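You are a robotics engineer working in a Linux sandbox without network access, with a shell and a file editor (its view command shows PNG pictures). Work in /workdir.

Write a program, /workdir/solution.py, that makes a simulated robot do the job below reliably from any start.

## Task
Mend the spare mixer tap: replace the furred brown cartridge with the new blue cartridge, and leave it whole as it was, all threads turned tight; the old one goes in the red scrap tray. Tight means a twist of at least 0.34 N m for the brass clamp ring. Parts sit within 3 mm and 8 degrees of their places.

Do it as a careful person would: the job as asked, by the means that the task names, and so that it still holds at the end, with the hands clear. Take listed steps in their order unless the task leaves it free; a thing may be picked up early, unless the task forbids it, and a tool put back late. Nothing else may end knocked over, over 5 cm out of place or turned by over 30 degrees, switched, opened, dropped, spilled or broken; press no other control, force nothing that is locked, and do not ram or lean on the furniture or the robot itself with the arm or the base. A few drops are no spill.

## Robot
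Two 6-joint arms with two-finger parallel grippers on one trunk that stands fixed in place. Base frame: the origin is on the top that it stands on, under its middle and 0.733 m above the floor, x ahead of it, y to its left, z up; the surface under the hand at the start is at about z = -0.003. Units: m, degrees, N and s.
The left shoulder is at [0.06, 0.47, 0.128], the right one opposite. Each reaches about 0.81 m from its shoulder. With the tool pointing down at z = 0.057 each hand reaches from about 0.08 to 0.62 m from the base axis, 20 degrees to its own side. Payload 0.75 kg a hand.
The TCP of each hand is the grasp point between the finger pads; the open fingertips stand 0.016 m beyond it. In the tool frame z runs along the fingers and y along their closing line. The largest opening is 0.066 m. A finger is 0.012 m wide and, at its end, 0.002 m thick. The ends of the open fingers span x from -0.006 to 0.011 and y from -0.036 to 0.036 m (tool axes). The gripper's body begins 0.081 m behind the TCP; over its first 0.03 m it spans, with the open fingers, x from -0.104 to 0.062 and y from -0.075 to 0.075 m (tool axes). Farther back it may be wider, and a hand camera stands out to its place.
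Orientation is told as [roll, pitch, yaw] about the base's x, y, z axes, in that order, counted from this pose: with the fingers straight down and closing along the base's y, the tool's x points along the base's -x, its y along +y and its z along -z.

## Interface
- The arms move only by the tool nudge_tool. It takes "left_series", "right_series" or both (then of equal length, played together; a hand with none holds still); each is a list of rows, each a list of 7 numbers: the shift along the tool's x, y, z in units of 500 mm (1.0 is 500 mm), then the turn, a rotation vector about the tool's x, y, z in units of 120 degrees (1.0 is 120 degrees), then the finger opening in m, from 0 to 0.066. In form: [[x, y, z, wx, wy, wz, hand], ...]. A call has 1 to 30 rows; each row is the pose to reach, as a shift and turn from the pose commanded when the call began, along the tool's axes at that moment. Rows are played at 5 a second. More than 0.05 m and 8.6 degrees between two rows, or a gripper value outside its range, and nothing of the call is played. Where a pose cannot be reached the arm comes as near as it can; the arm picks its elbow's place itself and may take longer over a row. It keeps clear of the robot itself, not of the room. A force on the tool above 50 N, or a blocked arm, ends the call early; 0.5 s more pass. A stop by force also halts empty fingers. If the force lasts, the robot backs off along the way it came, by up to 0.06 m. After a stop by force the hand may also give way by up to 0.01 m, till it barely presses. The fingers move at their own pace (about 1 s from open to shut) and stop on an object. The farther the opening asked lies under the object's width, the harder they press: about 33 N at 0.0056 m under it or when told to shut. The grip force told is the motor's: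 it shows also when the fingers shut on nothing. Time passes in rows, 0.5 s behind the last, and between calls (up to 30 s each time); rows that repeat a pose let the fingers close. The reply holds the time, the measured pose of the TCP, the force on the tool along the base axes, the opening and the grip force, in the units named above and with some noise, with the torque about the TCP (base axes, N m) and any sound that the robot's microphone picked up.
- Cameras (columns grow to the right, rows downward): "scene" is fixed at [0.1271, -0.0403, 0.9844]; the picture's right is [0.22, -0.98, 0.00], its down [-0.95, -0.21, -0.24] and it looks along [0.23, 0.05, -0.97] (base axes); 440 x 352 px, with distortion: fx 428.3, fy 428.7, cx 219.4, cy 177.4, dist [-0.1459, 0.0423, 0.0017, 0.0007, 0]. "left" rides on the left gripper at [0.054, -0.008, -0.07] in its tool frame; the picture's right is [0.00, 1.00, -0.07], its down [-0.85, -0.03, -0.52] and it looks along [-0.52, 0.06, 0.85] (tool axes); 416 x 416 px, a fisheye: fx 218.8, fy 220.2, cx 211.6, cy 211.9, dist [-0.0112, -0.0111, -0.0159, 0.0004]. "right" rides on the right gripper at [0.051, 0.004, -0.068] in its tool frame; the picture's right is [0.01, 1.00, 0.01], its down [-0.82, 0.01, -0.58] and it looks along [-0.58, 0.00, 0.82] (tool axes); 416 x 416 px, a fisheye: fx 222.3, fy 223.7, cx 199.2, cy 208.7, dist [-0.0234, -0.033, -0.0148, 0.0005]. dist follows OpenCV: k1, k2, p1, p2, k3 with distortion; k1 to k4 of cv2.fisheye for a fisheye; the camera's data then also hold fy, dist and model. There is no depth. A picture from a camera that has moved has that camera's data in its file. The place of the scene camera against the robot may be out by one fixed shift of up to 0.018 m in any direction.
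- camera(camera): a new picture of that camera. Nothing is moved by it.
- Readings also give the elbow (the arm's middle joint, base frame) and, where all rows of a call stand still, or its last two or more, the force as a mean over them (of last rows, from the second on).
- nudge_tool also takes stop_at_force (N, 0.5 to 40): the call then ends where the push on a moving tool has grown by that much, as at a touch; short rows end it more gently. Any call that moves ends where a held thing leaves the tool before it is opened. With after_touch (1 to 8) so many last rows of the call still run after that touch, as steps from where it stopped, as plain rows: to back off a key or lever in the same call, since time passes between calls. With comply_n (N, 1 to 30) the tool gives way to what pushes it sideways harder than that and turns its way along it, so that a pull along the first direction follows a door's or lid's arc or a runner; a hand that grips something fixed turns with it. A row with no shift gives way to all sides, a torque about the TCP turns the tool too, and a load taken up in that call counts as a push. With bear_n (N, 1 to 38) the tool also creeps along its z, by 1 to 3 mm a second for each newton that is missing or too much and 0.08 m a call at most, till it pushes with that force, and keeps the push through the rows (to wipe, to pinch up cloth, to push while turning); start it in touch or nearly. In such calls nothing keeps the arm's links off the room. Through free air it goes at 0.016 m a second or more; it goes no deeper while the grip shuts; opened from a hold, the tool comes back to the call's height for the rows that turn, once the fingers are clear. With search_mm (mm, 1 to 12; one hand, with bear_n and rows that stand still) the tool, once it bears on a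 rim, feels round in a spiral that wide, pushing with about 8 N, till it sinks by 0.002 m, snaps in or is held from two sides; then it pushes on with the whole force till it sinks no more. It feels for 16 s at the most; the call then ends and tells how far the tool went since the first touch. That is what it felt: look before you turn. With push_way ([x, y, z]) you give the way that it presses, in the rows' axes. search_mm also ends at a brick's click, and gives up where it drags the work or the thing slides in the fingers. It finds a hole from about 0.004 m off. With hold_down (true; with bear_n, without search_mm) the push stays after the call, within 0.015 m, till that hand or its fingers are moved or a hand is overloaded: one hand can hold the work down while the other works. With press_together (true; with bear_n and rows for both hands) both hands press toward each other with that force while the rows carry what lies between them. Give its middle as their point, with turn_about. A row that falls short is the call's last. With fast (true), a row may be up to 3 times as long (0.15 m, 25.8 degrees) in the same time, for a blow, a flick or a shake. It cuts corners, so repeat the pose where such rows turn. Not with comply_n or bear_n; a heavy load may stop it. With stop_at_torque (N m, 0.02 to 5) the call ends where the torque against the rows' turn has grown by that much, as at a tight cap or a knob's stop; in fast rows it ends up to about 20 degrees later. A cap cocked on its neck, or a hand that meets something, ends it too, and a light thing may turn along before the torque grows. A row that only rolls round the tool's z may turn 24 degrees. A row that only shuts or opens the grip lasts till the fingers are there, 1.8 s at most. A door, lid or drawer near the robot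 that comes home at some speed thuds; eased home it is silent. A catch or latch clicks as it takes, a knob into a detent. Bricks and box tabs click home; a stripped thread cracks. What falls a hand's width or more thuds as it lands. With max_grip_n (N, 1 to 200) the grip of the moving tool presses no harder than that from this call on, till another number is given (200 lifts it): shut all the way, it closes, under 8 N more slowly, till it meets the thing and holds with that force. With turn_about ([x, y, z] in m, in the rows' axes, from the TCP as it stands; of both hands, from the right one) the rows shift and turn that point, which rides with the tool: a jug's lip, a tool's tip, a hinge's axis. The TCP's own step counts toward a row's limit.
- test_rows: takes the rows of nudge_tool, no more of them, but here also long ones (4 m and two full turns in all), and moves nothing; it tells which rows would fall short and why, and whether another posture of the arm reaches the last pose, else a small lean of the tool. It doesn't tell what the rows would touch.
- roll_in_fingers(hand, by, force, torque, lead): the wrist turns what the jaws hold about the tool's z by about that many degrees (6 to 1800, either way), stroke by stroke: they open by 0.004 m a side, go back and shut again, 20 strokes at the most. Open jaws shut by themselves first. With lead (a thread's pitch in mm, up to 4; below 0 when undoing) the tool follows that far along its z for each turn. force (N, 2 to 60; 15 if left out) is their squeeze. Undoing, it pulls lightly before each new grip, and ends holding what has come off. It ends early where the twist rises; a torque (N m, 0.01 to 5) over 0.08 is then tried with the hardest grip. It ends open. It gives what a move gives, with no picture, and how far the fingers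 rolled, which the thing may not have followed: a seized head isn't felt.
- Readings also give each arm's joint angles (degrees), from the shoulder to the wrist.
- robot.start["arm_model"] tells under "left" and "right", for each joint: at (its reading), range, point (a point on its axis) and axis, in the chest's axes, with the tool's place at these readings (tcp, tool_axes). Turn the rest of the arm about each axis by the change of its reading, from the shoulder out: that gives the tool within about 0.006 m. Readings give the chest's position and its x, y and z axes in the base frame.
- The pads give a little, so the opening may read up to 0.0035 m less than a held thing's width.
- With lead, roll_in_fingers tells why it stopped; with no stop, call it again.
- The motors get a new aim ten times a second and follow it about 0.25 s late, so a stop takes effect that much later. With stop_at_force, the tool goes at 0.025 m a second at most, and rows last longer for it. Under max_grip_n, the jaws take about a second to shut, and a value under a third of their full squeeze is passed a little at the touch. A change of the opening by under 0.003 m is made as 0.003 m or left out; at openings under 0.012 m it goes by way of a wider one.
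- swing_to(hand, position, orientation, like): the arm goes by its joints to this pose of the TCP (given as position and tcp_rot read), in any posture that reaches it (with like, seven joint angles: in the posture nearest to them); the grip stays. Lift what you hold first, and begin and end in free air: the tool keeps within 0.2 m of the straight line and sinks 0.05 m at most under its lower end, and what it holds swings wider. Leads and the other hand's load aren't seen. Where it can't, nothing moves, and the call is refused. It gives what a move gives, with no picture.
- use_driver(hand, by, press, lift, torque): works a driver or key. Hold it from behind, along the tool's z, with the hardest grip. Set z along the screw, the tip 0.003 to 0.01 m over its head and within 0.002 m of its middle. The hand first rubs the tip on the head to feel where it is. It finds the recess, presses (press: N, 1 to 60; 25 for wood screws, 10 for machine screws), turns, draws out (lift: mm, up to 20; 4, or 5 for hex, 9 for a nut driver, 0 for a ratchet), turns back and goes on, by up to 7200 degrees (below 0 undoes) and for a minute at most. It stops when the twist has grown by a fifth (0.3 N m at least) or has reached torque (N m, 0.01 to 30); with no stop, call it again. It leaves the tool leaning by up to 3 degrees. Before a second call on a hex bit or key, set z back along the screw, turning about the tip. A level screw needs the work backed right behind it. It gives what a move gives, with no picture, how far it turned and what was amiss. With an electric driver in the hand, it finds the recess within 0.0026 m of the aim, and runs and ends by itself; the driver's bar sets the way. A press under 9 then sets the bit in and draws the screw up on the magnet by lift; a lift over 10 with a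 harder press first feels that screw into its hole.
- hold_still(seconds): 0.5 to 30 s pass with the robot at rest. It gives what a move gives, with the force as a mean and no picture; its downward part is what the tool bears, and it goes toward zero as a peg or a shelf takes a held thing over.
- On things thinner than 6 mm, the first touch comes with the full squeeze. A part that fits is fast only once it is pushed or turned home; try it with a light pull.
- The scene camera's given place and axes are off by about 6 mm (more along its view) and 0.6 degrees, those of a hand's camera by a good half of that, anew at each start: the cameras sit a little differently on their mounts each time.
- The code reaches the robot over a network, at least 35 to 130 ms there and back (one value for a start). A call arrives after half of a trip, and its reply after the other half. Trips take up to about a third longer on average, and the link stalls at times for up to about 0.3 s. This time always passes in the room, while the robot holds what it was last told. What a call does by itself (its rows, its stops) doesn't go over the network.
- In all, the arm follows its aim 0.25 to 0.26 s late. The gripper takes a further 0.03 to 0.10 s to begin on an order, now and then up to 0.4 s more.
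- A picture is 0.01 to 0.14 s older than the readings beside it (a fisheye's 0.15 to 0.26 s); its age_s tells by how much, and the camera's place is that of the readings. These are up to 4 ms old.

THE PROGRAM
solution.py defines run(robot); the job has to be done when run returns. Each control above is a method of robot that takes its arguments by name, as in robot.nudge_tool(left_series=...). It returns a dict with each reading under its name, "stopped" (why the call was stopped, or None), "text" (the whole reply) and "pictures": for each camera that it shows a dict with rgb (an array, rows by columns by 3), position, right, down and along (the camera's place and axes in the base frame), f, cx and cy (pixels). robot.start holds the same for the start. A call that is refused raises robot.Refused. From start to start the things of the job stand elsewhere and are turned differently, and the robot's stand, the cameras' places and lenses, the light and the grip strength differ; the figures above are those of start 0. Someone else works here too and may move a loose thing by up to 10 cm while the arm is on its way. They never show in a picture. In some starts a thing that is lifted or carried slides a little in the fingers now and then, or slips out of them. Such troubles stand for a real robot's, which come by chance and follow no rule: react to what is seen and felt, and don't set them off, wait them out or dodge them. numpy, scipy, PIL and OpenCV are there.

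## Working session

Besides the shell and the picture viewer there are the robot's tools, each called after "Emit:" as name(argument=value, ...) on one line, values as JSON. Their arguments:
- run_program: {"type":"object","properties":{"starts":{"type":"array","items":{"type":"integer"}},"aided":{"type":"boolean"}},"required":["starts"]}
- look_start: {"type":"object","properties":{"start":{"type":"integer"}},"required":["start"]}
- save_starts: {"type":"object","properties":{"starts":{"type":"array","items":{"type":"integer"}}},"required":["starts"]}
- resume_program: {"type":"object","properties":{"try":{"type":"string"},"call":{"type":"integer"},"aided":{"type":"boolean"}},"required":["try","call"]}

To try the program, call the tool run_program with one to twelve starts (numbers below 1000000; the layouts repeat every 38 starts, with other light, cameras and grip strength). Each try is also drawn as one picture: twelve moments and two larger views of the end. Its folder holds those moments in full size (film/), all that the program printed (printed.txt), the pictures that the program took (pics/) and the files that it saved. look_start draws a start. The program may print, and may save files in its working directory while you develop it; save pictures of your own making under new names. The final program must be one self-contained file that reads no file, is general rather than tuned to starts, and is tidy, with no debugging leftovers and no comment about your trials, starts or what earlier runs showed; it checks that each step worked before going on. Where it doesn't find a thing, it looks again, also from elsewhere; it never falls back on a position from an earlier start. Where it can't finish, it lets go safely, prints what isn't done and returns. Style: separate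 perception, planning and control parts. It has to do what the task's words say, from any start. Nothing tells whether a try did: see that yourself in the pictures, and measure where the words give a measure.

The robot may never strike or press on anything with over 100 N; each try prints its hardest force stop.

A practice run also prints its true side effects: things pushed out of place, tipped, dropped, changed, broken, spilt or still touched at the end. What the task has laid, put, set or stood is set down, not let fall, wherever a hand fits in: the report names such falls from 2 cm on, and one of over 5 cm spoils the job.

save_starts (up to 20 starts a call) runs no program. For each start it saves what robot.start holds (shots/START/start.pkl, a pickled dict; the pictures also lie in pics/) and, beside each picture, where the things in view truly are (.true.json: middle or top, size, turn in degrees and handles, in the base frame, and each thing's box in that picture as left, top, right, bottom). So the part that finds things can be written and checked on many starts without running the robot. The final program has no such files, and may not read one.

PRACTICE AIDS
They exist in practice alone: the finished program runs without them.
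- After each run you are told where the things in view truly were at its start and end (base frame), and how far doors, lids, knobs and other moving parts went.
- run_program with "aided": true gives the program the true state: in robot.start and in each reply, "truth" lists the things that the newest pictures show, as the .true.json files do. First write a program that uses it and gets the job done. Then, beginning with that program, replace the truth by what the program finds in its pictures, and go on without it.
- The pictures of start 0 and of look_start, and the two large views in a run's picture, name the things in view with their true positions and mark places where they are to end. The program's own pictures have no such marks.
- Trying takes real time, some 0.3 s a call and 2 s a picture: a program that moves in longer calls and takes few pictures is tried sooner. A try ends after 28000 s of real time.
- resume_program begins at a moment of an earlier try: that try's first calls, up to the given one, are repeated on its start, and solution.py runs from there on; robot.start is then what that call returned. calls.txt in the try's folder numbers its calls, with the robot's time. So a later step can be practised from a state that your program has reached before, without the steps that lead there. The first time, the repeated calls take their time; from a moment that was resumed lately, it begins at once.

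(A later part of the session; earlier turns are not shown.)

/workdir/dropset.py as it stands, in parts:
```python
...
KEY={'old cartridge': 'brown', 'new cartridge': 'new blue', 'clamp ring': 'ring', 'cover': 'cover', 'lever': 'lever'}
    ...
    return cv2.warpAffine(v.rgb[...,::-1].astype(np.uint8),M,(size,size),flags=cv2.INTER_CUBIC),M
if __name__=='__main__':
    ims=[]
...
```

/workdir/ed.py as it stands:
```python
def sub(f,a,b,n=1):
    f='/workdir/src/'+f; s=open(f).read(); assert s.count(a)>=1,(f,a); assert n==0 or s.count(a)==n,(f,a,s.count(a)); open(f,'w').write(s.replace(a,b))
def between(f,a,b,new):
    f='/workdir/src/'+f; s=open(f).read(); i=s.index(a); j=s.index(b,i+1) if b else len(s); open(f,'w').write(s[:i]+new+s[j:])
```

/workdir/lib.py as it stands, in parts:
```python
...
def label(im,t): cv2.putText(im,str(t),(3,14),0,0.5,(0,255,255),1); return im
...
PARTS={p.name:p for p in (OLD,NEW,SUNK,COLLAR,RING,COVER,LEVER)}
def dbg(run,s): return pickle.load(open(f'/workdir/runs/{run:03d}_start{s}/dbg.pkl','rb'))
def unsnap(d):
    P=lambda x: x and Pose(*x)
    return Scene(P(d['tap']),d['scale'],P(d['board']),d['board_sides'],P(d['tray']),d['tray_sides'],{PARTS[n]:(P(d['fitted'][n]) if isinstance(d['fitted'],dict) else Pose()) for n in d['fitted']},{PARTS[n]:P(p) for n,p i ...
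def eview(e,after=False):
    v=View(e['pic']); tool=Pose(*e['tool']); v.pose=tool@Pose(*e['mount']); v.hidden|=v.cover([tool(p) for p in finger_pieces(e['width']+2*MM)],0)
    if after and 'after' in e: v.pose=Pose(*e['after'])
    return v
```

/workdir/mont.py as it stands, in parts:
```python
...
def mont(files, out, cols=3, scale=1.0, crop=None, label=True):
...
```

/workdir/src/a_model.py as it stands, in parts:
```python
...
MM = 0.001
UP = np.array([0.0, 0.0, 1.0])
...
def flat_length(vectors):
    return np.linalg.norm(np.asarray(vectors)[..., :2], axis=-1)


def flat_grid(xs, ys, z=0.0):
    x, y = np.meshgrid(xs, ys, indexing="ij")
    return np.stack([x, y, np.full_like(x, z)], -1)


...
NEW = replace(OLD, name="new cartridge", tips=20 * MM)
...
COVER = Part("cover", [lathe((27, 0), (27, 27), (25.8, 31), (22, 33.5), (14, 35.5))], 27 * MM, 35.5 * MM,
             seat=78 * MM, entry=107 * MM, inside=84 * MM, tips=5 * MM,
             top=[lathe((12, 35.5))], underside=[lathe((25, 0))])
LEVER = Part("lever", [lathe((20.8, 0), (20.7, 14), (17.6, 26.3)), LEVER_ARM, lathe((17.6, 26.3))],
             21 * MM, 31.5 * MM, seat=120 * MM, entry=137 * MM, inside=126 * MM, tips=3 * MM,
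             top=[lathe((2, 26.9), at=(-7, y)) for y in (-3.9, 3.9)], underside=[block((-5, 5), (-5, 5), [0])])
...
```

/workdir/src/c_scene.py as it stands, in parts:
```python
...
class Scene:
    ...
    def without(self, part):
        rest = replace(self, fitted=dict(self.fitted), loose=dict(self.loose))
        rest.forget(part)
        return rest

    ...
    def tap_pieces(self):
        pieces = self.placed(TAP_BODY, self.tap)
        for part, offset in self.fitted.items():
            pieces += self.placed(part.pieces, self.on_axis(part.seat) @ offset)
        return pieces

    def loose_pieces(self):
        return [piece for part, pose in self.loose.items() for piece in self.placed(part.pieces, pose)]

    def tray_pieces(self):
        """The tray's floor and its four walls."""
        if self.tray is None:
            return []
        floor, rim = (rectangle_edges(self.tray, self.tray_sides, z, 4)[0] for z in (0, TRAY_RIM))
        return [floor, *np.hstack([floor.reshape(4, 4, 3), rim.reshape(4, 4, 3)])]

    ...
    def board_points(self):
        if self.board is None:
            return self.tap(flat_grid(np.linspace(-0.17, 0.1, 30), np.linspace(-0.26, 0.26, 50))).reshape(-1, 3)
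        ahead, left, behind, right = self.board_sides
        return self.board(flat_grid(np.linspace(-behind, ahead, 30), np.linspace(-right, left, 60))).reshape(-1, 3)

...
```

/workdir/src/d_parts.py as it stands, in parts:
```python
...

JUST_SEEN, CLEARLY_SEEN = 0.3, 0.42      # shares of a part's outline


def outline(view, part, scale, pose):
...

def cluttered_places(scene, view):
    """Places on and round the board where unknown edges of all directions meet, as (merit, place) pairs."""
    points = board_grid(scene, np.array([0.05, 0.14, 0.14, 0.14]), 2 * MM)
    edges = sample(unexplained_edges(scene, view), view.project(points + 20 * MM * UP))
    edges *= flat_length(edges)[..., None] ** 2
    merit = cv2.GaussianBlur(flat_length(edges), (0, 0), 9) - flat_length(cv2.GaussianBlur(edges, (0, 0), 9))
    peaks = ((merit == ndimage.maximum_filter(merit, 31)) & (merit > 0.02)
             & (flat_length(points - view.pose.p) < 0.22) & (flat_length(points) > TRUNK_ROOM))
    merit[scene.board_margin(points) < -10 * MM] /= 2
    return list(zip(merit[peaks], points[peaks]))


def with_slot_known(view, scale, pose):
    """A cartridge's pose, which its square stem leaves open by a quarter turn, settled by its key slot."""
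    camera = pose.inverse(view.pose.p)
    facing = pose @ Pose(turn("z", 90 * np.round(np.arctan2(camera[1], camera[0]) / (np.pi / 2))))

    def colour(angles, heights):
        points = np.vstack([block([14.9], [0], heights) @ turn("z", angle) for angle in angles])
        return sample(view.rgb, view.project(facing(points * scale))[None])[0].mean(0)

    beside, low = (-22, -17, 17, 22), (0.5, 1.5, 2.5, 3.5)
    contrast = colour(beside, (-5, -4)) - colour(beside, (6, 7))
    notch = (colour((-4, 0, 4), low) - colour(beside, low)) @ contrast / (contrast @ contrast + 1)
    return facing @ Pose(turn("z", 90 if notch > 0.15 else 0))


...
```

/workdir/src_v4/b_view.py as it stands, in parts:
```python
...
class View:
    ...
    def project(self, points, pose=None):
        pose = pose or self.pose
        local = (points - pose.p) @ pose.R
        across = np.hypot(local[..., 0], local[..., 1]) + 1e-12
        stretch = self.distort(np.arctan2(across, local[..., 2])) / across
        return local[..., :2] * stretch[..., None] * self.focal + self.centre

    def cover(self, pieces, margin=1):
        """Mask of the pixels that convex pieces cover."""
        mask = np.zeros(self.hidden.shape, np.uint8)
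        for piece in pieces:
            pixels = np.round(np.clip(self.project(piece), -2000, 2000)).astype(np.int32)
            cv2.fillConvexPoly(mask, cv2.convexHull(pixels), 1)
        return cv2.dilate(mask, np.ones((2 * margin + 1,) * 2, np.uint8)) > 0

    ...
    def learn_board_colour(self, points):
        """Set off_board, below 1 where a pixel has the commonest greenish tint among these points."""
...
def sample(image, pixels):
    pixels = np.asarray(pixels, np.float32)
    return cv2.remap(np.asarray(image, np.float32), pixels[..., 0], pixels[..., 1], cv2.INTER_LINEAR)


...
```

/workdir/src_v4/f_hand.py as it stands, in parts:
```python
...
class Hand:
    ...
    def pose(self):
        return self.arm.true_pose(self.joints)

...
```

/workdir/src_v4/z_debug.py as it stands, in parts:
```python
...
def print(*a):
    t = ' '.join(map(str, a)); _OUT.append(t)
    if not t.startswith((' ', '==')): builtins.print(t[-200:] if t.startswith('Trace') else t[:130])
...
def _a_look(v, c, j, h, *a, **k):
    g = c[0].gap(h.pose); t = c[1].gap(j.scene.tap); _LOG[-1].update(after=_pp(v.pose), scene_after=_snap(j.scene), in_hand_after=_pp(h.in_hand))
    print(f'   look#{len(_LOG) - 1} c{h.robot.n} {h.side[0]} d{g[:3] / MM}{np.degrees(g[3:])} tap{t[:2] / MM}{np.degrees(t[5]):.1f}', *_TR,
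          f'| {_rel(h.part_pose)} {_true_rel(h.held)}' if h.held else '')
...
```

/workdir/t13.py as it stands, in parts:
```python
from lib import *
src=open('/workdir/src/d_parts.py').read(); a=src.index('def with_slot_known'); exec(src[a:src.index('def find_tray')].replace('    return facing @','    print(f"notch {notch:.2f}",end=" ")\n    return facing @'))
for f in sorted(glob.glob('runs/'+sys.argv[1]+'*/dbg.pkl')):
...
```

Emit:
run_program(starts=[1,4,5,8,9,14,17,20,23,26,29,33], aided=true)

```text
start 1: the program ran to its end; ended at 1228 s after 680 calls; force stops 0; side effects: tap old was dropped, not set down; picture: runs/041_start1/film.png
truly, at the start (base frame, m): new blue cartridge middle [0.302, 0.168, 0.035], turned -95.0 degrees; chrome cover middle [0.364, -0.015, 0.098], turned -96.0 degrees; tap lever middle [0.332, -0.012, 0.138], turned -96.0 degrees; red scrap tray top [0.405, -0.226, 0.006], turned -165.0 degrees; spare mixer tap middle [0.334, -0.012, 0.047], turned -96.0 degrees; mixer work board middle [0.33, -0.006, -0.003], turned -86.0 degrees; red scrap tray middle [0.405, -0.226, 0.012], turned -165.0 degrees; mixer tap leaflet middle [0.62, 0.064, 0.125], turned -85.0 degrees
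truly, at the end (base frame, m): new blue cartridge middle [0.344, 0.028, 0.029], turned -84.0 degrees; brass clamp ring middle [0.354, -0.078, 0.025], turned -141.0 degrees; chrome cover middle [0.276, -0.06, 0.032], turned -96.0 degrees; tap lever middle [0.313, -0.186, 0.014], turned 92.0 degrees; furred brown cartridge middle [0.45, -0.123, 0.017], turned -54.0 degrees; red scrap tray top [0.413, -0.24, 0.006], turned -155.0 degrees; spare mixer tap middle [0.334, -0.012, 0.047], turned -96.0 degrees; mixer work board middle [0.33, -0.006, -0.003], turned -86.0 degrees; mixer tap leaflet middle [0.62, 0.064, 0.125], turned -85.0 degrees; red scrap tray middle [0.413, -0.24, 0.012], turned -155.0 degrees
Note: x.
X lever (array([ -37.4, -178. ,   13.4]), 176)
Note: x.
X cover (array([-88.3, -55.7,  31.4]), 0)
Note: x.
X clamp ring (array([ -8.1, -64.3,  24.4]), 180)
Note: x.
X old cartridge (array([ 92.6, -99.3,  16.4]), 90)
Note: x.
X new cartridge (array([-27.9,  40.3,  28.4]), 90)

start 4: the program ran to its end; ended at 1291 s after 728 calls; force stops 0; side effects: tap old was dropped, not set down; picture: runs/041_start4/film.png
truly, at the start (base frame, m): new blue cartridge middle [0.447, 0.139, 0.042], turned 73.0 degrees; chrome cover middle [0.312, -0.012, 0.109], turned -115.0 degrees; tap lever middle [0.281, 0.003, 0.153], turned -115.0 degrees; red scrap tray top [0.279, -0.259, 0.009], turned 84.0 degrees; spare mixer tap middle [0.283, 0.002, 0.054], turned -115.0 degrees; mixer work board middle [0.27, -0.021, 0.002], turned -104.0 degrees; red scrap tray middle [0.279, -0.259, 0.016], turned 84.0 degrees; mixer tap leaflet middle [0.558, -0.064, 0.132], turned -101.0 degrees
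truly, at the end (base frame, m): new blue cartridge middle [0.365, 0.125, 0.022], turned 104.0 degrees; brass clamp ring middle [0.328, -0.143, 0.024], turned -149.0 degrees; chrome cover middle [0.242, -0.04, 0.038], turned -111.0 degrees; tap lever middle [0.103, -0.133, 0.017], turned 63.0 degrees; furred brown cartridge middle [0.237, -0.031, 0.093], turned -117.0 degrees; red scrap tray top [0.279, -0.259, 0.009], turned 84.0 degrees; spare mixer tap middle [0.282, 0.0, 0.054], turned -116.0 degrees; red scrap tray middle [0.279, -0.259, 0.016], turned 84.0 degrees; mixer tap leaflet middle [0.558, -0.064, 0.132], turned -101.0 degrees; mixer work board middle [0.27, -0.021, 0.002], turned -104.0 degrees; blue pyjama top middle [0.472, 0.504, 0.033], its own corners (two of the hem, then the upper outer ends) [[0.458, 0.426, 0.003], [0.467, 0.498, 0.003], [0.58, 0.528, 0.002], [0.385, 0.469, 0.002]], the middle of its top edge [0.515, 0.58, 0.006], 21% lying open; pyjama basket middle [0.481, 0.499, 0.038], turned -14.0 degrees
Note: x.
X lever (array([-133. , -199.2,   14.6]), 178)
Note: x.
X cover (array([-46.6, -53.7,  35.6]), 0)
Note: x.
X clamp ring (array([  74.6, -104.8,   21.6]), 164)
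Note: x.
X old cartridge (array([-58. , -46.6,  90.6]), 0)
Note: x.
X new cartridge (array([-15.7, 151.2,  19.6]), 90)

start 5: the program ran to its end; ended at 1320 s after 720 calls; force stops 0; side effects: tap old was dropped, not set down; picture: runs/041_start5/film.png
truly, at the start (base frame, m): new blue cartridge middle [0.386, 0.253, 0.042], turned -17.0 degrees; chrome cover middle [0.32, 0.059, 0.107], turned -89.0 degrees; tap lever middle [0.287, 0.058, 0.149], turned -89.0 degrees; red scrap tray top [0.356, -0.174, 0.01], turned -97.0 degrees; spare mixer tap middle [0.288, 0.058, 0.054], turned -89.0 degrees; mixer work board middle [0.28, 0.039, 0.002], turned -88.0 degrees; red scrap tray middle [0.356, -0.174, 0.018], turned -97.0 degrees; mixer tap leaflet middle [0.582, 0.058, 0.127], turned -87.0 degrees
truly, at the end (base frame, m): new blue cartridge middle [0.306, 0.123, 0.035], turned -143.0 degrees; brass clamp ring middle [0.25, 0.107, 0.033], turned 47.0 degrees; chrome cover middle [0.302, 0.213, 0.025], turned -90.0 degrees; tap lever middle [0.347, 0.212, 0.023], turned -170.0 degrees; furred brown cartridge middle [0.367, -0.09, 0.022], turned 59.0 degrees; red scrap tray top [0.356, -0.174, 0.01], turned -97.0 degrees; spare mixer tap middle [0.291, 0.058, 0.054], turned -89.0 degrees; mixer work board middle [0.281, 0.039, 0.002], turned -88.0 degrees; mixer tap leaflet middle [0.582, 0.058, 0.127], turned -87.0 degrees; red scrap tray middle [0.356, -0.174, 0.018], turned -97.0 degrees
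Note: x.
X lever (array([ 25.7, 142.3,  17.3]), 0)
Note: x.
X cover (array([-17.6, 147.7,  19.3]), 0)
Note: x.
X clamp ring (array([-75. ,  43.6,  27.3]), 5)
Note: x.
X old cartridge (array([  33.9, -157.3,   16.3]), 90)
Note: x.
X new cartridge (array([-18.8,  57.8,  29.3]), 90)

start 8: the program ran to its end; ended at 1269 s after 669 calls; force stops 0; side effects: tap ring on the floor; tap old was dropped, not set down; picture: runs/041_start8/film.png
truly, at the start (base frame, m): new blue cartridge middle [0.399, 0.103, 0.037], turned 75.0 degrees; chrome cover middle [0.289, -0.048, 0.102], turned -111.0 degrees; tap lever middle [0.259, -0.037, 0.144], turned -111.0 degrees; red scrap tray top [0.267, -0.282, 0.006], turned 63.0 degrees; spare mixer tap middle [0.26, -0.037, 0.049], turned -111.0 degrees; mixer tap leaflet middle [0.52, -0.119, 0.135], turned -105.0 degrees; mixer work board middle [0.259, -0.051, -0.002], turned -105.0 degrees; red scrap tray middle [0.267, -0.282, 0.013], turned 63.0 degrees
truly, at the end (base frame, m): new blue cartridge middle [0.266, 0.015, 0.03], turned 24.0 degrees; chrome cover middle [0.2, -0.244, 0.03], turned 163.0 degrees; tap lever middle [0.121, -0.213, 0.019], turned -110.0 degrees; furred brown cartridge middle [0.203, -0.169, 0.018], turned -50.0 degrees; red scrap tray top [0.267, -0.283, 0.006], turned 63.0 degrees; spare mixer tap middle [0.26, -0.038, 0.049], turned -111.0 degrees; mixer work board middle [0.259, -0.051, -0.002], turned -105.0 degrees; mixer tap leaflet middle [0.52, -0.119, 0.135], turned -105.0 degrees; red scrap tray middle [0.267, -0.283, 0.013], turned 63.0 degrees
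Note: x.
X lever (array([-104.3, -214.9,   19.2]), 0)
Note: x.
X cover (array([ -18.3, -205.3,   30.2]), 90)
Note: x.
X clamp ring (array([2303.6, -144.7, -711.8]), 90)
Note: x.
X old cartridge (array([ -42.6, -144.6,   18.2]), 90)
Note: x.
X new cartridge (array([-47.5,  49.8,  30.2]), 90)

start 9: the program ran to its end; ended at 1299 s after 736 calls; force stops 0; side effects: tap old was dropped, not set down; tap cartridge was dropped, not set down; tap ring was dropped, not set down; tap lever was dropped, not set down; picture: runs/041_start9/film.png
truly, at the start (base frame, m): new blue cartridge middle [0.43, 0.238, 0.034], turned 172.0 degrees; chrome cover middle [0.318, 0.02, 0.1], turned -105.0 degrees; tap lever middle [0.286, 0.028, 0.141], turned -105.0 degrees; red scrap tray top [0.375, -0.163, 0.004], turned -80.0 degrees; spare mixer tap middle [0.287, 0.028, 0.046], turned -105.0 degrees; red scrap tray middle [0.375, -0.163, 0.011], turned -80.0 degrees; mixer work board middle [0.289, 0.05, -0.005], turned -88.0 degrees; mixer tap leaflet middle [0.582, 0.017, 0.119], turned -84.0 degrees
truly, at the end (base frame, m): new blue cartridge middle [0.201, 0.096, 0.016], turned 97.0 degrees; brass clamp ring middle [0.149, 0.111, 0.011], turned 109.0 degrees; chrome cover middle [0.304, 0.156, 0.018], turned -115.0 degrees; tap lever middle [0.252, 0.195, 0.017], turned -143.0 degrees; furred brown cartridge middle [0.169, 0.015, 0.015], turned -97.0 degrees; red scrap tray top [0.375, -0.163, 0.004], turned -80.0 degrees; spare mixer tap middle [0.288, 0.028, 0.046], turned -105.0 degrees; mixer work board middle [0.289, 0.05, -0.005], turned -88.0 degrees; mixer tap leaflet middle [0.582, 0.017, 0.119], turned -84.0 degrees; red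 scrap tray middle [0.375, -0.163, 0.011], turned -80.0 degrees
Note: x.
X lever (array([-108.7,  147.7,   15.8]), 90)
Note: x.
X cover (array([-47.2, 123.6,  16.8]), 0)
Note: x.
X clamp ring (array([-186. ,   40.9,    9.8]), 180)
Note: x.
X old cartridge (array([-142.5,  -47.1,   13.8]), 90)
Note: x.
X new cartridge (array([-132.1,   39.2,   14.8]), 110)

start 14: the program ran to its end; ended at 1294 s after 744 calls; force stops 0; side effects: tap old was dropped, not set down; picture: runs/041_start14/film.png
truly, at the start (base frame, m): new blue cartridge middle [0.423, 0.055, 0.033], turned -28.0 degrees; chrome cover middle [0.328, -0.078, 0.097], turned -87.0 degrees; tap lever middle [0.296, -0.08, 0.138], turned -87.0 degrees; red scrap tray top [0.363, -0.269, 0.002], turned -96.0 degrees; red scrap tray middle [0.363, -0.269, 0.009], turned -96.0 degrees; spare mixer tap middle [0.297, -0.08, 0.045], turned -87.0 degrees; mixer work board middle [0.295, -0.062, -0.006], turned -91.0 degrees; mixer tap leaflet middle [0.59, -0.038, 0.113], turned -97.0 degrees
truly, at the end (base frame, m): new blue cartridge middle [0.315, -0.014, 0.026], turned 17.0 degrees; brass clamp ring middle [0.287, -0.195, 0.023], turned -6.0 degrees; chrome cover middle [0.278, -0.238, 0.023], turned 101.0 degrees; tap lever middle [0.292, -0.259, 0.012], turned 90.0 degrees; furred brown cartridge middle [0.284, -0.136, 0.045], turned -76.0 degrees; red scrap tray top [0.387, -0.332, 0.002], turned -67.0 degrees; spare mixer tap middle [0.297, -0.08, 0.045], turned -87.0 degrees; mixer work board middle [0.295, -0.062, -0.006], turned -91.0 degrees; blue pyjama top middle [0.377, 0.495, 0.026], its own corners (two of the hem, then the upper outer ends) [[0.38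, 0.415, -0.004], [0.374, 0.488, -0.005], [0.477, 0.542, -0.005], [0.299, 0.441, -0.005]], the middle of its top edge [0.402, 0.578, -0.001], 21% lying open; pyjama basket middle [0.387, 0.491, 0.032], turned -1.0 degrees; mixer tap leaflet middle [0.59, -0.038, 0.113], turned -97.0 degrees; red scrap tray middle [0.387, -0.332, 0.009], turned -67.0 degrees
Note: x.
X lever (array([ -44.2, -177.2,   14.7]), 176)
Note: x.
X cover (array([ -56.5, -150.3,   25.7]), 165)
Note: x.
X clamp ring (array([ -43.2, -109.2,   25.7]), 90)
Note: x.
X old cartridge (array([-46.4, -51.7,  47.7]), 0)
Note: x.
X new cartridge (array([-9.9, 67. , 28.7]), 90)

start 17: the program ran to its end; ended at 2604 s after 1289 calls; force stops 0; side effects: pyjama basket was pushed out of place; pyjama top was pushed out of place; picture: runs/041_start17/film.png
truly, at the start (base frame, m): new blue cartridge middle [0.299, 0.148, 0.034], turned 154.0 degrees; chrome cover middle [0.338, 0.024, 0.095], turned -87.0 degrees; tap lever middle [0.307, 0.022, 0.135], turned -87.0 degrees; red scrap tray top [0.356, -0.209, 0.006], turned 23.0 degrees; red scrap tray middle [0.356, -0.209, 0.013], turned 23.0 degrees; spare mixer tap middle [0.308, 0.022, 0.046], turned -87.0 degrees; mixer work board middle [0.303, 0.03, -0.003], turned -94.0 degrees; mixer tap leaflet middle [0.581, 0.028, 0.115], turned -95.0 degrees
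truly, at the end (base frame, m): new blue cartridge middle [0.389, 0.387, 0.007], turned -86.0 degrees; brass clamp ring middle [0.271, 0.149, 0.025], turned -85.0 degrees; chrome cover middle [0.49, 0.18, 0.023], turned 62.0 degrees; tap lever middle [0.284, 0.189, 0.014], turned 46.0 degrees; furred brown cartridge middle [0.293, -0.036, 0.028], turned -3.0 degrees; red scrap tray top [0.356, -0.209, 0.006], turned 23.0 degrees; red scrap tray middle [0.356, -0.209, 0.013], turned 23.0 degrees; blue pyjama top middle [0.428, 0.529, 0.028], its own corners (two of the hem, then the upper outer ends) [[0.442, 0.451, -0.003], [0.426, 0.522, -0.003], [0.521, 0.589, -0.003], [0.358, 0.466, -0.003]], the middle of its top edge [0.442, 0.616, 0.001], 20% lying open; pyjama basket middle [0.438, 0.528, 0.032], turned 6.0 degrees; spare mixer tap middle [0.31, 0.022, 0.046], turned -87.0 degrees; mixer work board middle [0.303, 0.03, -0.003], turned -94.0 degrees
Note: x.
X lever (array([-44.7, 163.6,  14. ]), 176)
Note: x.
X cover (array([161.9, 145.5,  23. ]), 67)
Note: x.
X clamp ring (array([-57.5, 127.1,  25. ]), 43)
Note: x.
X old cartridge (array([-48.3, -56.9,  28. ]), 90)
Stopped because the new cartridge could not be brought to its place. Not done: take off the lever, take off the cover, undo the cl

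start 20: the program ran to its end; ended at 1298 s after 689 calls; force stops 0; side effects: tap old was dropped, not set down; picture: runs/041_start20/film.png
truly, at the start (base frame, m): new blue cartridge middle [0.421, 0.176, 0.041], turned 153.0 degrees; chrome cover middle [0.331, 0.031, 0.104], turned -80.0 degrees; tap lever middle [0.299, 0.026, 0.145], turned -80.0 degrees; red scrap tray top [0.384, -0.162, 0.011], turned -9.0 degrees; spare mixer tap middle [0.3, 0.026, 0.053], turned -80.0 degrees; mixer work board middle [0.3, 0.04, 0.002], turned -84.0 degrees; mixer tap leaflet middle [0.577, 0.076, 0.134], turned -82.0 degrees; red scrap tray middle [0.384, -0.162, 0.018], turned -9.0 degrees
truly, at the end (base frame, m): new blue cartridge middle [0.425, 0.274, 0.023], turned -137.0 degrees; brass clamp ring middle [0.362, 0.161, 0.019], turned -131.0 degrees; chrome cover middle [-0.002, 0.312, 0.016], turned -123.0 degrees; tap lever middle [0.267, 0.079, 0.034], turned 100.0 degrees; furred brown cartridge middle [0.394, -0.077, 0.022], turned -124.0 degrees; red scrap tray top [0.384, -0.162, 0.011], turned -9.0 degrees; mixer tap leaflet middle [0.577, 0.076, 0.134], turned -83.0 degrees; blue pyjama top middle [0.315, 0.603, 0.033], its own corners (two of the hem, then the upper outer ends) [[0.328, 0.524, 0.003], [0.313, 0.595, 0.003], [0.409, 0.661, 0.003], [0.244, 0.54, 0.003]], the middle of its top edge [0.33, 0.689, 0.007], 21% lying open; pyjama basket middle [0.325, 0.6, 0.039], turned 6.0 degrees; red scrap tray middle [0.384, -0.162, 0.018], turned -9.0 degrees; spare mixer tap middle [0.301, 0.026, 0.053], turned -80.0 degrees; mixer work board middle [0.3, 0.04, 0.002], turned -84.0 degrees
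Note: x.
X lever (array([-63.6,  58. ,  32.4]), 174)
Note: x.
X cover (array([-291.6,  330.6,   14.4]), 0)
Note: x.
X clamp ring (array([ 42.5, 121.2,  17.4]), 0)
Note: x.
X old cartridge (array([  34.4, -118.3,   20.4]), 90)
Note: x.
X new cartridge (array([122.1, 223.1,  21.4]), 80)

start 23: the program ran to its end; ended at 1271 s after 717 calls; force stops 0; side effects: tap old was dropped, not set down; picture: runs/041_start23/film.png
truly, at the start (base frame, m): new blue cartridge middle [0.348, 0.143, 0.041], turned 15.0 degrees; chrome cover middle [0.349, 0.013, 0.099], turned -108.0 degrees; tap lever middle [0.321, 0.022, 0.137], turned -108.0 degrees; red scrap tray top [0.339, -0.183, 0.013], turned 84.0 degrees; spare mixer tap middle [0.322, 0.022, 0.051], turned -108.0 degrees; red scrap tray middle [0.339, -0.183, 0.019], turned 84.0 degrees; mixer work board middle [0.313, 0.038, 0.004], turned -96.0 degrees; mixer tap leaflet middle [0.596, -0.008, 0.142], turned -99.0 degrees
truly, at the end (base frame, m): new blue cartridge middle [0.494, 0.113, 0.026], turned 109.0 degrees; brass clamp ring middle [0.304, 0.064, 0.042], turned 72.0 degrees; chrome cover middle [0.28, 0.116, 0.033], turned 130.0 degrees; tap lever middle [0.373, 0.089, 0.024], turned -18.0 degrees; furred brown cartridge middle [0.229, 0.012, 0.024], turned -18.0 degrees; red scrap tray top [0.339, -0.183, 0.013], turned 84.0 degrees; mixer tap leaflet middle [0.596, -0.008, 0.142], turned -99.0 degrees; spare mixer tap middle [0.322, 0.02, 0.051], turned -108.0 degrees; mixer work board middle [0.314, 0.038, 0.004], turned -96.0 degrees; red scrap tray middle [0.339, -0.183, 0.019], turned 84.0 degrees; blue pyjama top middle [0.443, 0.586, 0.035], its own corners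 (two of the hem, then the upper outer ends) [[0.439, 0.507, 0.004], [0.439, 0.579, 0.004], [0.546, 0.624, 0.004], [0.361, 0.539, 0.004]], the middle of its top edge [0.475, 0.667, 0.008], 21% lying open; pyjama basket middle [0.452, 0.582, 0.04], turned -6.0 degrees
Note: x.
X lever (array([-1.1, 83.6, 14.8]), 0)
Note: x.
X cover (array([-97.5,  73.4,  23.8]), 157)
Note: x.
X clamp ring (array([-59.2,  32.6,  32.8]), 90)
Note: x.
X old cartridge (array([-113.9,  -41. ,   14.8]), 89)
Note: x.
X new cartridge (array([104.4, 140.2,  16.8]), 128)

start 26: the program ran to its end; ended at 1338 s after 793 calls; force stops 1, the hardest at 50 N; side effects: tap old was dropped, not set down; picture: runs/041_start26/film.png
truly, at the start (base frame, m): new blue cartridge middle [0.344, 0.19, 0.044], turned -140.0 degrees; chrome cover middle [0.327, 0.02, 0.108], turned -71.0 degrees; tap lever middle [0.296, 0.01, 0.15], turned -71.0 degrees; red scrap tray top [0.4, -0.217, 0.013], turned -78.0 degrees; spare mixer tap middle [0.297, 0.01, 0.056], turned -71.0 degrees; mixer work board middle [0.299, 0.0, 0.004], turned -77.0 degrees; red scrap tray middle [0.4, -0.217, 0.021], turned -78.0 degrees; mixer tap leaflet middle [0.596, 0.089, 0.13], turned -77.0 degrees
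truly, at the end (base frame, m): new blue cartridge middle [0.395, 0.133, 0.025], turned 31.0 degrees; brass clamp ring middle [0.257, 0.165, 0.021], turned -33.0 degrees; chrome cover middle [0.183, 0.133, 0.027], turned 97.0 degrees; tap lever middle [0.312, 0.207, 0.022], turned 10.0 degrees; furred brown cartridge middle [0.324, -0.107, 0.044], turned -71.0 degrees; red scrap tray top [0.4, -0.217, 0.013], turned -78.0 degrees; mixer tap leaflet middle [0.596, 0.089, 0.13], turned -77.0 degrees; spare mixer tap middle [0.297, 0.01, 0.056], turned -71.0 degrees; mixer work board middle [0.299, -0.001, 0.004], turned -77.0 degrees; red scrap tray middle [0.4, -0.217, 0.021], turned -78.0 degrees; blue pyjama top middle [0.552, 0.494, 0.032], its own corners (two of the hem, then the upper outer ends) [[0.551, 0.413, 0.005], [0.561, 0.48, 0.005], [0.667, 0.524, 0.005], [0.486, 0.438, 0.005]], the middle of its top edge [0.594, 0.574, 0.009], 20% lying open; pyjama basket middle [0.609, 0.472, 0.042], turned -7.0 degrees
Note: x.
X lever (array([ 44.7, 185.9,  15.5]), 176)
Note: x.
X cover (array([-67. , 114.8,  27.5]), 14)
Note: x.
X clamp ring (array([-21.6, 164.3,  14.5]), 180)
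Note: x.
X old cartridge (array([ -46.7, -114.3,   37.5]), 0)
Note: x.
X new cartridge (array([99.1, 90.4, 18.5]), 90)

start 29: the program ran to its end; ended at 1308 s after 788 calls; force stops 0; side effects: tap old was dropped, not set down; picture: runs/041_start29/film.png
truly, at the start (base frame, m): new blue cartridge middle [0.313, 0.23, 0.039], turned -98.0 degrees; chrome cover middle [0.389, 0.037, 0.099], turned -90.0 degrees; tap lever middle [0.359, 0.037, 0.138], turned -90.0 degrees; red scrap tray top [0.416, -0.164, 0.011], turned 149.0 degrees; spare mixer tap middle [0.36, 0.037, 0.05], turned -90.0 degrees; mixer work board middle [0.35, 0.048, 0.003], turned -91.0 degrees; red scrap tray middle [0.416, -0.164, 0.018], turned 149.0 degrees; mixer tap leaflet middle [0.642, 0.025, 0.137], turned -91.0 degrees
truly, at the end (base frame, m): new blue cartridge middle [0.319, 0.187, 0.022], turned -165.0 degrees; brass clamp ring middle [0.391, 0.097, 0.03], turned -156.0 degrees; chrome cover middle [0.172, 0.107, 0.024], turned -41.0 degrees; tap lever middle [0.299, 0.08, 0.031], turned 1.0 degrees; furred brown cartridge middle [0.441, 0.031, 0.033], turned -47.0 degrees; red scrap tray top [0.416, -0.164, 0.011], turned 149.0 degrees; spare mixer tap middle [0.363, 0.039, 0.05], turned -86.0 degrees; mixer work board middle [0.35, 0.048, 0.003], turned -91.0 degrees; mixer tap leaflet middle [0.642, 0.025, 0.137], turned -91.0 degrees; red scrap tray middle [0.416, -0.164, 0.018], turned 149.0 degrees; blue pyjama top middle [0.429, 0.605, 0.034], its own corners (two of the hem, then the upper outer ends) [[0.432, 0.526, 0.003], [0.425, 0.598, 0.003], [0.528, 0.653, 0.003], [0.351, 0.552, 0.003]], the middle of its top edge [0.453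, 0.689, 0.007], 21% lying open; pyjama basket middle [0.438, 0.602, 0.039], turned -1.0 degrees
Note: x.
X lever (array([-85.8,  47.8,  22.8]), 90)
Note: x.
X cover (array([-213.9,   73.6,   15.8]), 90)
Note: x.
X clamp ring (array([ 5.8, 58.9, 21.8]), 0)
Note: x.
X old cartridge (array([52.8, -8.9, 24.8]), 90)
Note: x.
X new cartridge (array([-59. , 154.3,  13.8]), 90)

start 33: the program ran to its end; ended at 1351 s after 751 calls; force stops 0; side effects: tap old was dropped, not set down; picture: runs/041_start33/film.png
truly, at the start (base frame, m): new blue cartridge middle [0.43, 0.192, 0.037], turned -19.0 degrees; chrome cover middle [0.321, 0.007, 0.098], turned -104.0 degrees; tap lever middle [0.291, 0.014, 0.138], turned -104.0 degrees; red scrap tray top [0.323, -0.213, 0.007], turned 73.0 degrees; spare mixer tap middle [0.292, 0.014, 0.048], turned -104.0 degrees; mixer work board middle [0.297, 0.028, -0.001], turned -102.0 degrees; red scrap tray middle [0.323, -0.213, 0.014], turned 73.0 degrees; mixer tap leaflet middle [0.564, -0.075, 0.13], turned -99.0 degrees
truly, at the end (base frame, m): new blue cartridge middle [0.464, 0.145, 0.018], turned 53.0 degrees; brass clamp ring middle [0.302, 0.157, 0.015], turned -95.0 degrees; chrome cover middle [0.192, 0.208, 0.03], turned 156.0 degrees; tap lever middle [0.312, 0.309, 0.02], turned 146.0 degrees; furred brown cartridge middle [0.296, -0.104, 0.018], turned -39.0 degrees; red scrap tray top [0.323, -0.213, 0.007], turned 73.0 degrees; mixer tap leaflet middle [0.564, -0.075, 0.13], turned -99.0 degrees; spare mixer tap middle [0.295, 0.015, 0.048], turned -102.0 degrees; red scrap tray middle [0.323, -0.213, 0.014], turned 73.0 degrees; mixer work board middle [0.297, 0.028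, -0.001], turned -102.0 degrees; blue pyjama top middle [0.484, 0.558, 0.03], its own corners (two of the hem, then the upper outer ends) [[0.472, 0.48, 0.0], [0.479, 0.552, -0.001], [0.591, 0.585, -0.001], [0.397, 0.521, -0.001]], the middle of its top edge [0.525, 0.635, 0.003], 21% lying open; pyjama basket middle [0.493, 0.553, 0.037], turned -12.0 degrees
Note: x.
X lever (array([-78.9, 284.8,  16.6]), 90)
Note: x.
X cover (array([-173.4,  160.8,   26.6]), 90)
Note: x.
X clamp ring (array([-54.9, 134.9,  11.6]), 180)
Note: x.
X old cartridge (array([  -8.1, -122.6,   14.6]), 90)
Note: x.
X new cartridge (array([106.9, 154.1,  14.6]), 90)
```

```bash
cd /workdir && cat > sw.py <<'E'
from dropset import *
def sweeps(run=41):
    for f in sorted(glob.glob(f'runs/{run:03d}*/dbg.pkl'),key=lambda f:int(f.split('start')[1].split('/')[0])):
        L=pickle.load(open(f,'rb'))['log']; s=int(f.split('start')[1].split('/')[0]); S={}
        for e in L:
            if 'sweep' in e: S.setdefault(e['sweep'],[]).append(e)
        for name,es in S.items():
            if name:
                t=next((t for e in es[::-1] for n,t in e['truth'].items() if KEY[name] in n),None)
                yield s,PARTS[name],S[None],es,t,L
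E
cat > t19.py <<'E'
from sw import *
G=flat_grid(np.arange(0.04,0.62,2.5*MM),np.arange(-0.55,0.55,2.5*MM))
def gmap(sc,v):
    P=G+(sc.level+12*MM)*UP; px=v.project(P)
    known=v.hidden|v.cover(sc.tap_pieces()+sc.loose_pieces()+sc.tray_pieces()[1:],3)
    t=sample(v.tint,px); t[(sample(~known,px)<0.99)|(flat_length(P-v.pose.p)>0.25)]=np.nan
    return t
def change(a,b):
    d=np.nanmedian(b-a,axis=(0,1)); b=b-d
    k=np.ones((3,3)); bad=cv2.dilate(np.isnan(a+b)[...,0].astype(np.uint8),k)>0
    a0=np.nan_to_num(a)
    ex=np.maximum(0,np.maximum(b-cv2.dilate(a0,k),cv2.erode(a0,k)-b))/[0.08,0.1,0.35]
    c=np.clip(np.linalg.norm(ex,axis=-1)-0.4,0,1); c[bad]=np.nan
    return c
if __name__=='__main__':
    ims=[]
    for s,part,ref,es,t,L in sweeps():
        if part not in (LEVER,COVER): continue
        cs=[change(gmap(unsnap(r['scene_after']),eview(r,True)),gmap(unsnap(e['scene_after']).without(part),eview(e,True))) for r,e in zip(ref,es)]
        cs=np.array(cs); n=(~np.isnan(cs)).sum(0); m=np.nansum(cs,0)/np.maximum(n,1)
        im=np.dstack([m*255]*3).astype(np.uint8); im[n==0]=(90,0,0)
        c=np.array(t['centre']); cv2.circle(im,(int((c[1]+0.55)/0.0025),int((c[0]-0.04)/0.0025)),22,(0,0,255),1)
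        ims.append(label(np.ascontiguousarray(im[::-1,::-1]),f'{s} {part.name} t{t["tilt"]}'))
    mont(ims,'v/chg.png',4)
E
python t19.py
```

```text
(no output)
```

View /workdir/v/chg.png

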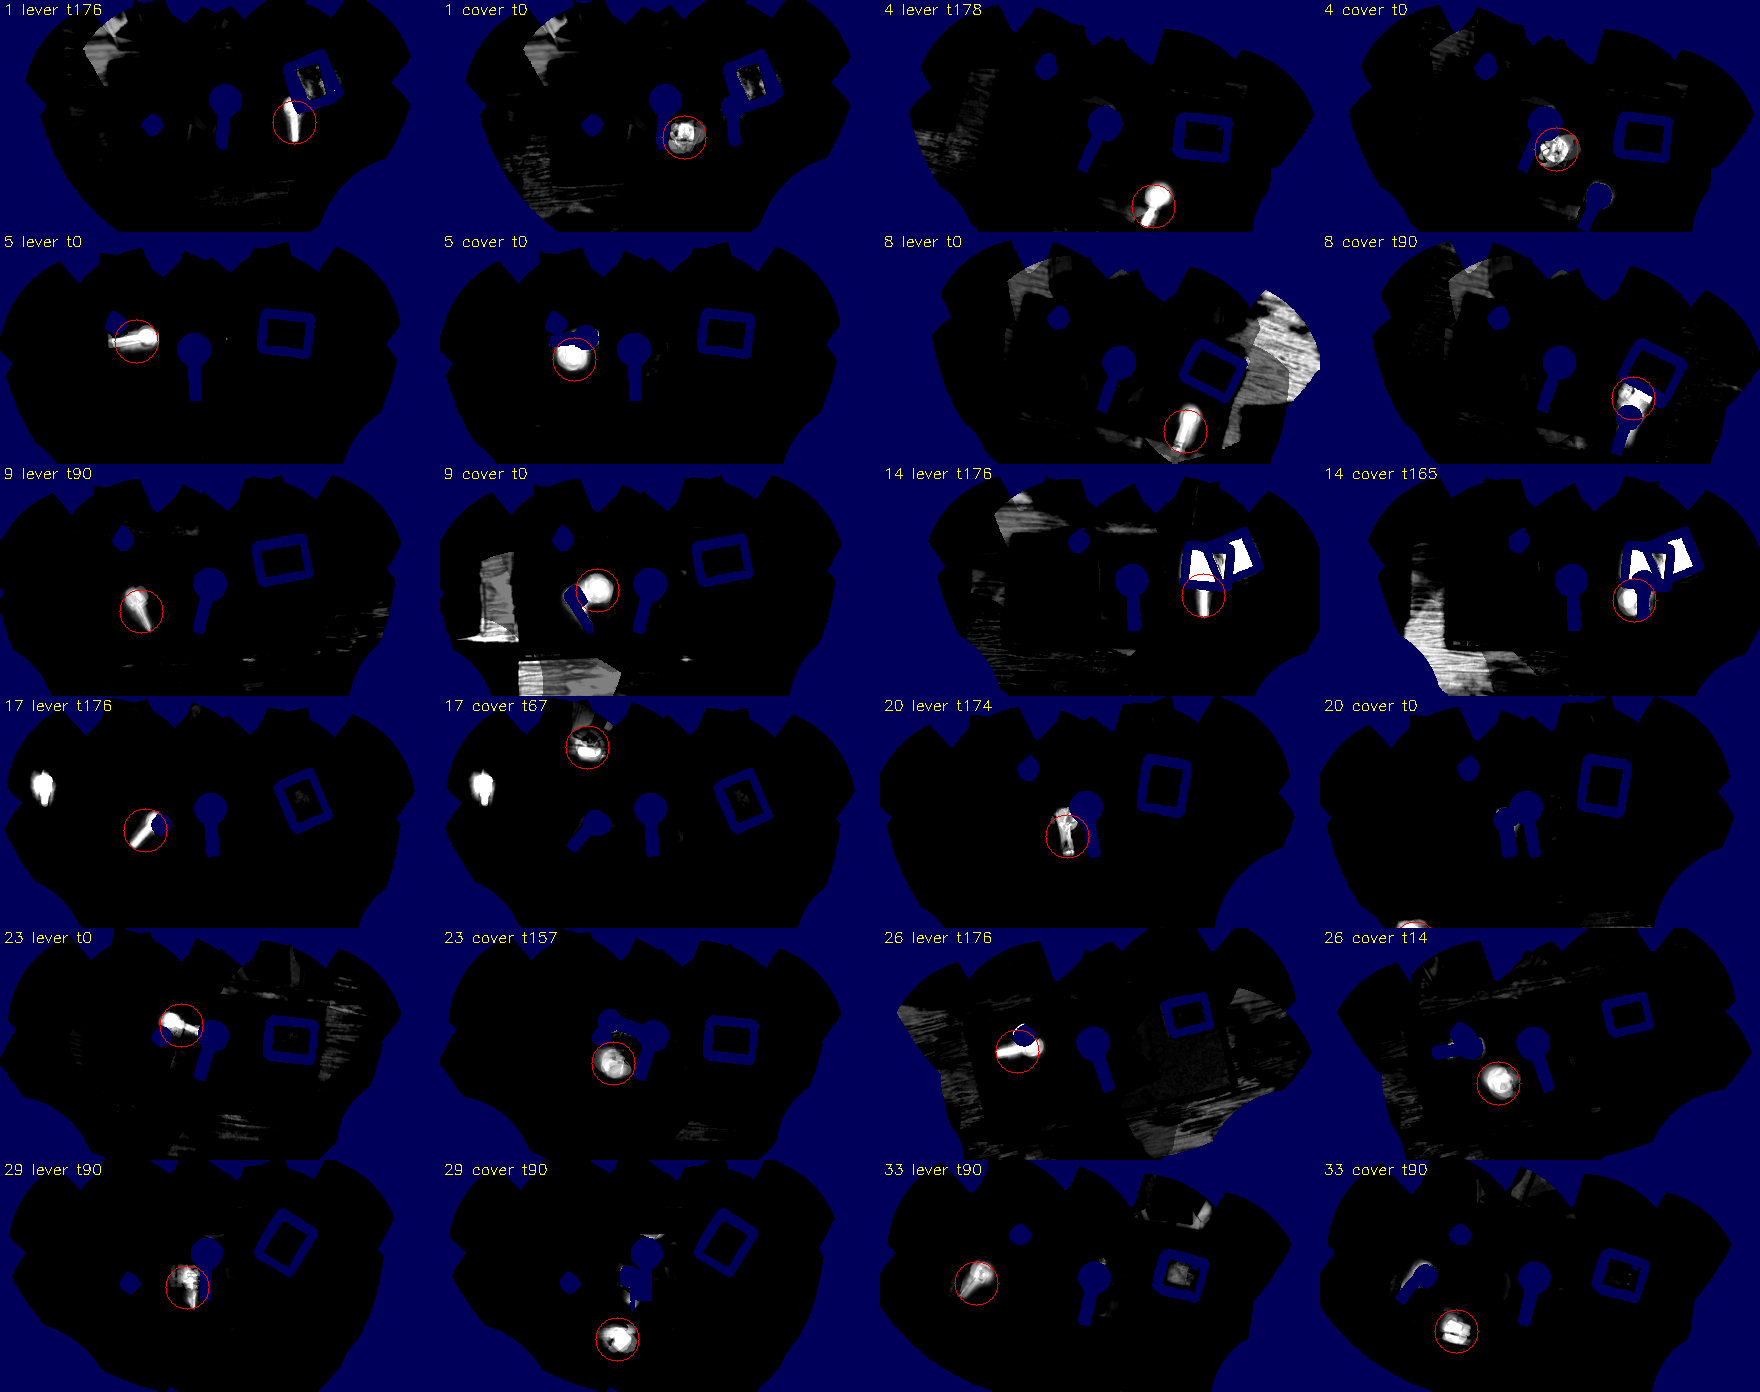

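```bash
cd /workdir && python - <<'E'
from ed import *
between('d_parts.py','def cluttered_places(','def with_slot_known','''def ground_map(scene, view):
    """A view spread over the search grid: its tints and how unlike the board they are; NaN where it is blocked."""
    points = SEARCH_GRID + scene.level * UP
    known = view.hidden | view.cover(scene.tap_pieces() + scene.loose_pieces(), 3)
    layers = np.dstack([view.tint, view.off_board * ~ndimage.binary_dilation(view.red, iterations=3)])
    layers = sample(layers, view.project(points))
    layers[(sample(~known, view.project(points)) < 0.99) | (flat_length(points - view.pose.p) > 0.25)] = np.nan
    return layers


def novelty(before, after):
    """From two maps taken at one lookout: 1 where a thing has come, 0 where none has, NaN where it is not known."""
    valid = ndimage.binary_erosion(np.isfinite(before + after)[..., 0])
    old = np.nan_to_num(np.dstack([before[..., :3], np.ones(valid.shape)]))
    steady, spread = valid, [0.08, 0.1, 0.35]
    for limit in (2, 1, 1):
        expected = old @ np.linalg.lstsq(old[steady], after[steady][:, :3], rcond=None)[0]
        steady = valid & (np.linalg.norm((after[..., :3] - expected) / spread, axis=-1) < limit)
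    nearest = np.clip(after[..., :3], cv2.erode(expected, None), cv2.dilate(expected, None))
    change = np.minimum(np.linalg.norm((after[..., :3] - nearest) / spread, axis=-1), after[..., 3])
    return np.where(valid, np.clip(change - 0.4, 0, 1), np.nan)


def changed_places(scene, before, after):
    """The places where things have come between two rounds of the lookouts, the plainest first."""
    votes = np.array([novelty(*maps) for maps in zip(before, after)])
    votes = np.nansum(votes, 0) / (np.isfinite(votes).sum(0) + 0.3)
    merit = cv2.GaussianBlur(votes, (0, 0), 7)
    peaks = (merit == ndimage.maximum_filter(merit, 25)) & (merit > 0.03)
    return list(zip(merit[peaks], SEARCH_GRID[peaks] + scene.level * UP))


''')
sub('d_parts.py',"# shares of a part's outline\n","# shares of a part's outline\nSEARCH_GRID = flat_grid(np.arange(0.04, 0.62, 2.5 * MM), np.arange(-0.55, 0.55, 2.5 * MM), 12 * MM)\n")
E
cat > t19.py <<'E'
from sw import *
ims=[]
for s,part,ref,es,t,L in sweeps():
    A=[];B=[]
    for r,e in zip(ref,es):
        for x,out in ((r,A),(e,B)):
            sc=unsnap(x['scene_after']); v=eview(x,True); v.learn_board_colour(sc.board_points())
            out.append(ground_map(sc.without(NEW if x is r else part),v))
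    pl=sorted(changed_places(sc,A,B),key=lambda o:-o[0]); c=np.array(t['centre'])
    print(s,part.name[:5],t['tilt'],' '.join(f"{m:.2f}{'*%d'%(flat_length(p-c)/MM) if flat_length(p-c)<0.045 else ''}" for m,p in pl[:5]))
    if part in (LEVER,COVER) and s in (1,8,9,14,17,26):
        cs=np.array([novelty(a,b) for a,b in zip(A,B)]); n=(~np.isnan(cs)).sum(0); m=np.nansum(cs,0)/(n+0.3)
        im=np.dstack([m*255]*3).astype(np.uint8); im[n==0]=(90,0,0)
        cv2.circle(im,(int((c[1]+0.55)/0.0025),int((c[0]-0.04)/0.0025)),22,(0,0,255),1)
        ims.append(label(np.ascontiguousarray(im[::-1,::-1]),f'{s} {part.name} t{t["tilt"]}'))
mont(ims,'v/chg.png',4)
E
python t19.py | column -c 200
```

```text
bash: column: command not found
Exception ignored on flushing sys.stdout:
BrokenPipeError: [Errno 32] Broken pipe
```

```bash
cd /workdir && python t19.py | paste - - 
```

```text
1 lever 176 0.50*34 0.12 0.08	1 cover 0 0.49*12 0.11 0.08 0.04
1 clamp 180 0.60*3 0.03	1 old c 90 0.55*8 0.17 0.03
1 new c 90 0.52*11 0.04 0.04	4 lever 178 0.65*21
4 cover 0 0.53*4	4 clamp 164 0.72*2 0.05
4 old c 0 0.10 0.04	4 new c 90 0.64*14 0.25 0.10
5 lever 0 0.57*24	5 cover 0 0.69*7
5 clamp 5 0.75*6 0.04	5 old c 90 0.65*10 0.07 0.06 0.03
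5 new c 90 0.50*11 0.08 0.05	8 lever 0 0.56*28 0.16 0.13 0.05 0.04
8 cover 90 0.58*4 0.04	8 clamp 90 0.30 0.05
8 old c 90 0.62*13 0.31 0.04	8 new c 90 0.51*11 0.31 0.04
9 lever 90 0.42*31	9 cover 0 0.70*1 0.39 0.08 0.04
9 clamp 180 0.65*1	9 old c 90 0.61*11 0.13 0.06 0.04 0.03
9 new c 110 0.61*12 0.40 0.24 0.14 0.06	14 lever 176 0.55*33 0.08 0.06 0.06 0.04
14 cover 165 0.55*12 0.09 0.09	14 clamp 90 0.53*3 0.08 0.05 0.05 0.04
14 old c 0 0.52*1 0.09 0.05 0.04	14 new c 90 0.47*6 0.12 0.08 0.06 0.05
17 lever 176 0.62 0.39*9	17 cover 67 0.62 0.35*4
17 clamp 43 0.62 0.45*14 0.28	17 old c 90 0.62 0.54*8 0.27
20 lever 174 0.43*29	20 cover 0 0.32*43
20 clamp 0 0.69*10 0.17	20 old c 90 0.63*4 0.19
20 new c 80 0.57*23 0.17 0.12 0.05 0.04	23 lever 0 0.52*21
23 cover 157 0.54*3	23 clamp 90 0.53*7
23 old c 89 0.57*8 0.09	23 new c 128 0.53*8 0.08
26 lever 176 0.56*32 0.16	26 cover 14 0.67*7
26 clamp 180 0.69*5 0.57	26 old c 0 0.56 0.51*4 0.16 0.11 0.05
26 new c 90 0.60*4 0.57 0.08 0.05	29 lever 90 0.44*25
29 cover 90 0.62*9 0.05	29 clamp 0 0.55*5 0.25 0.04
29 old c 90 0.46*6 0.24 0.07 0.04 0.04	29 new c 90 0.56*17 0.26 0.11 0.05 0.03
33 lever 90 0.38*27 0.09	33 cover 90 0.58*2
33 clamp 180 0.67*3 0.04	33 old c 90 0.57*16
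33 new c 90 0.53*15 0.10 0.05 0.03	
```

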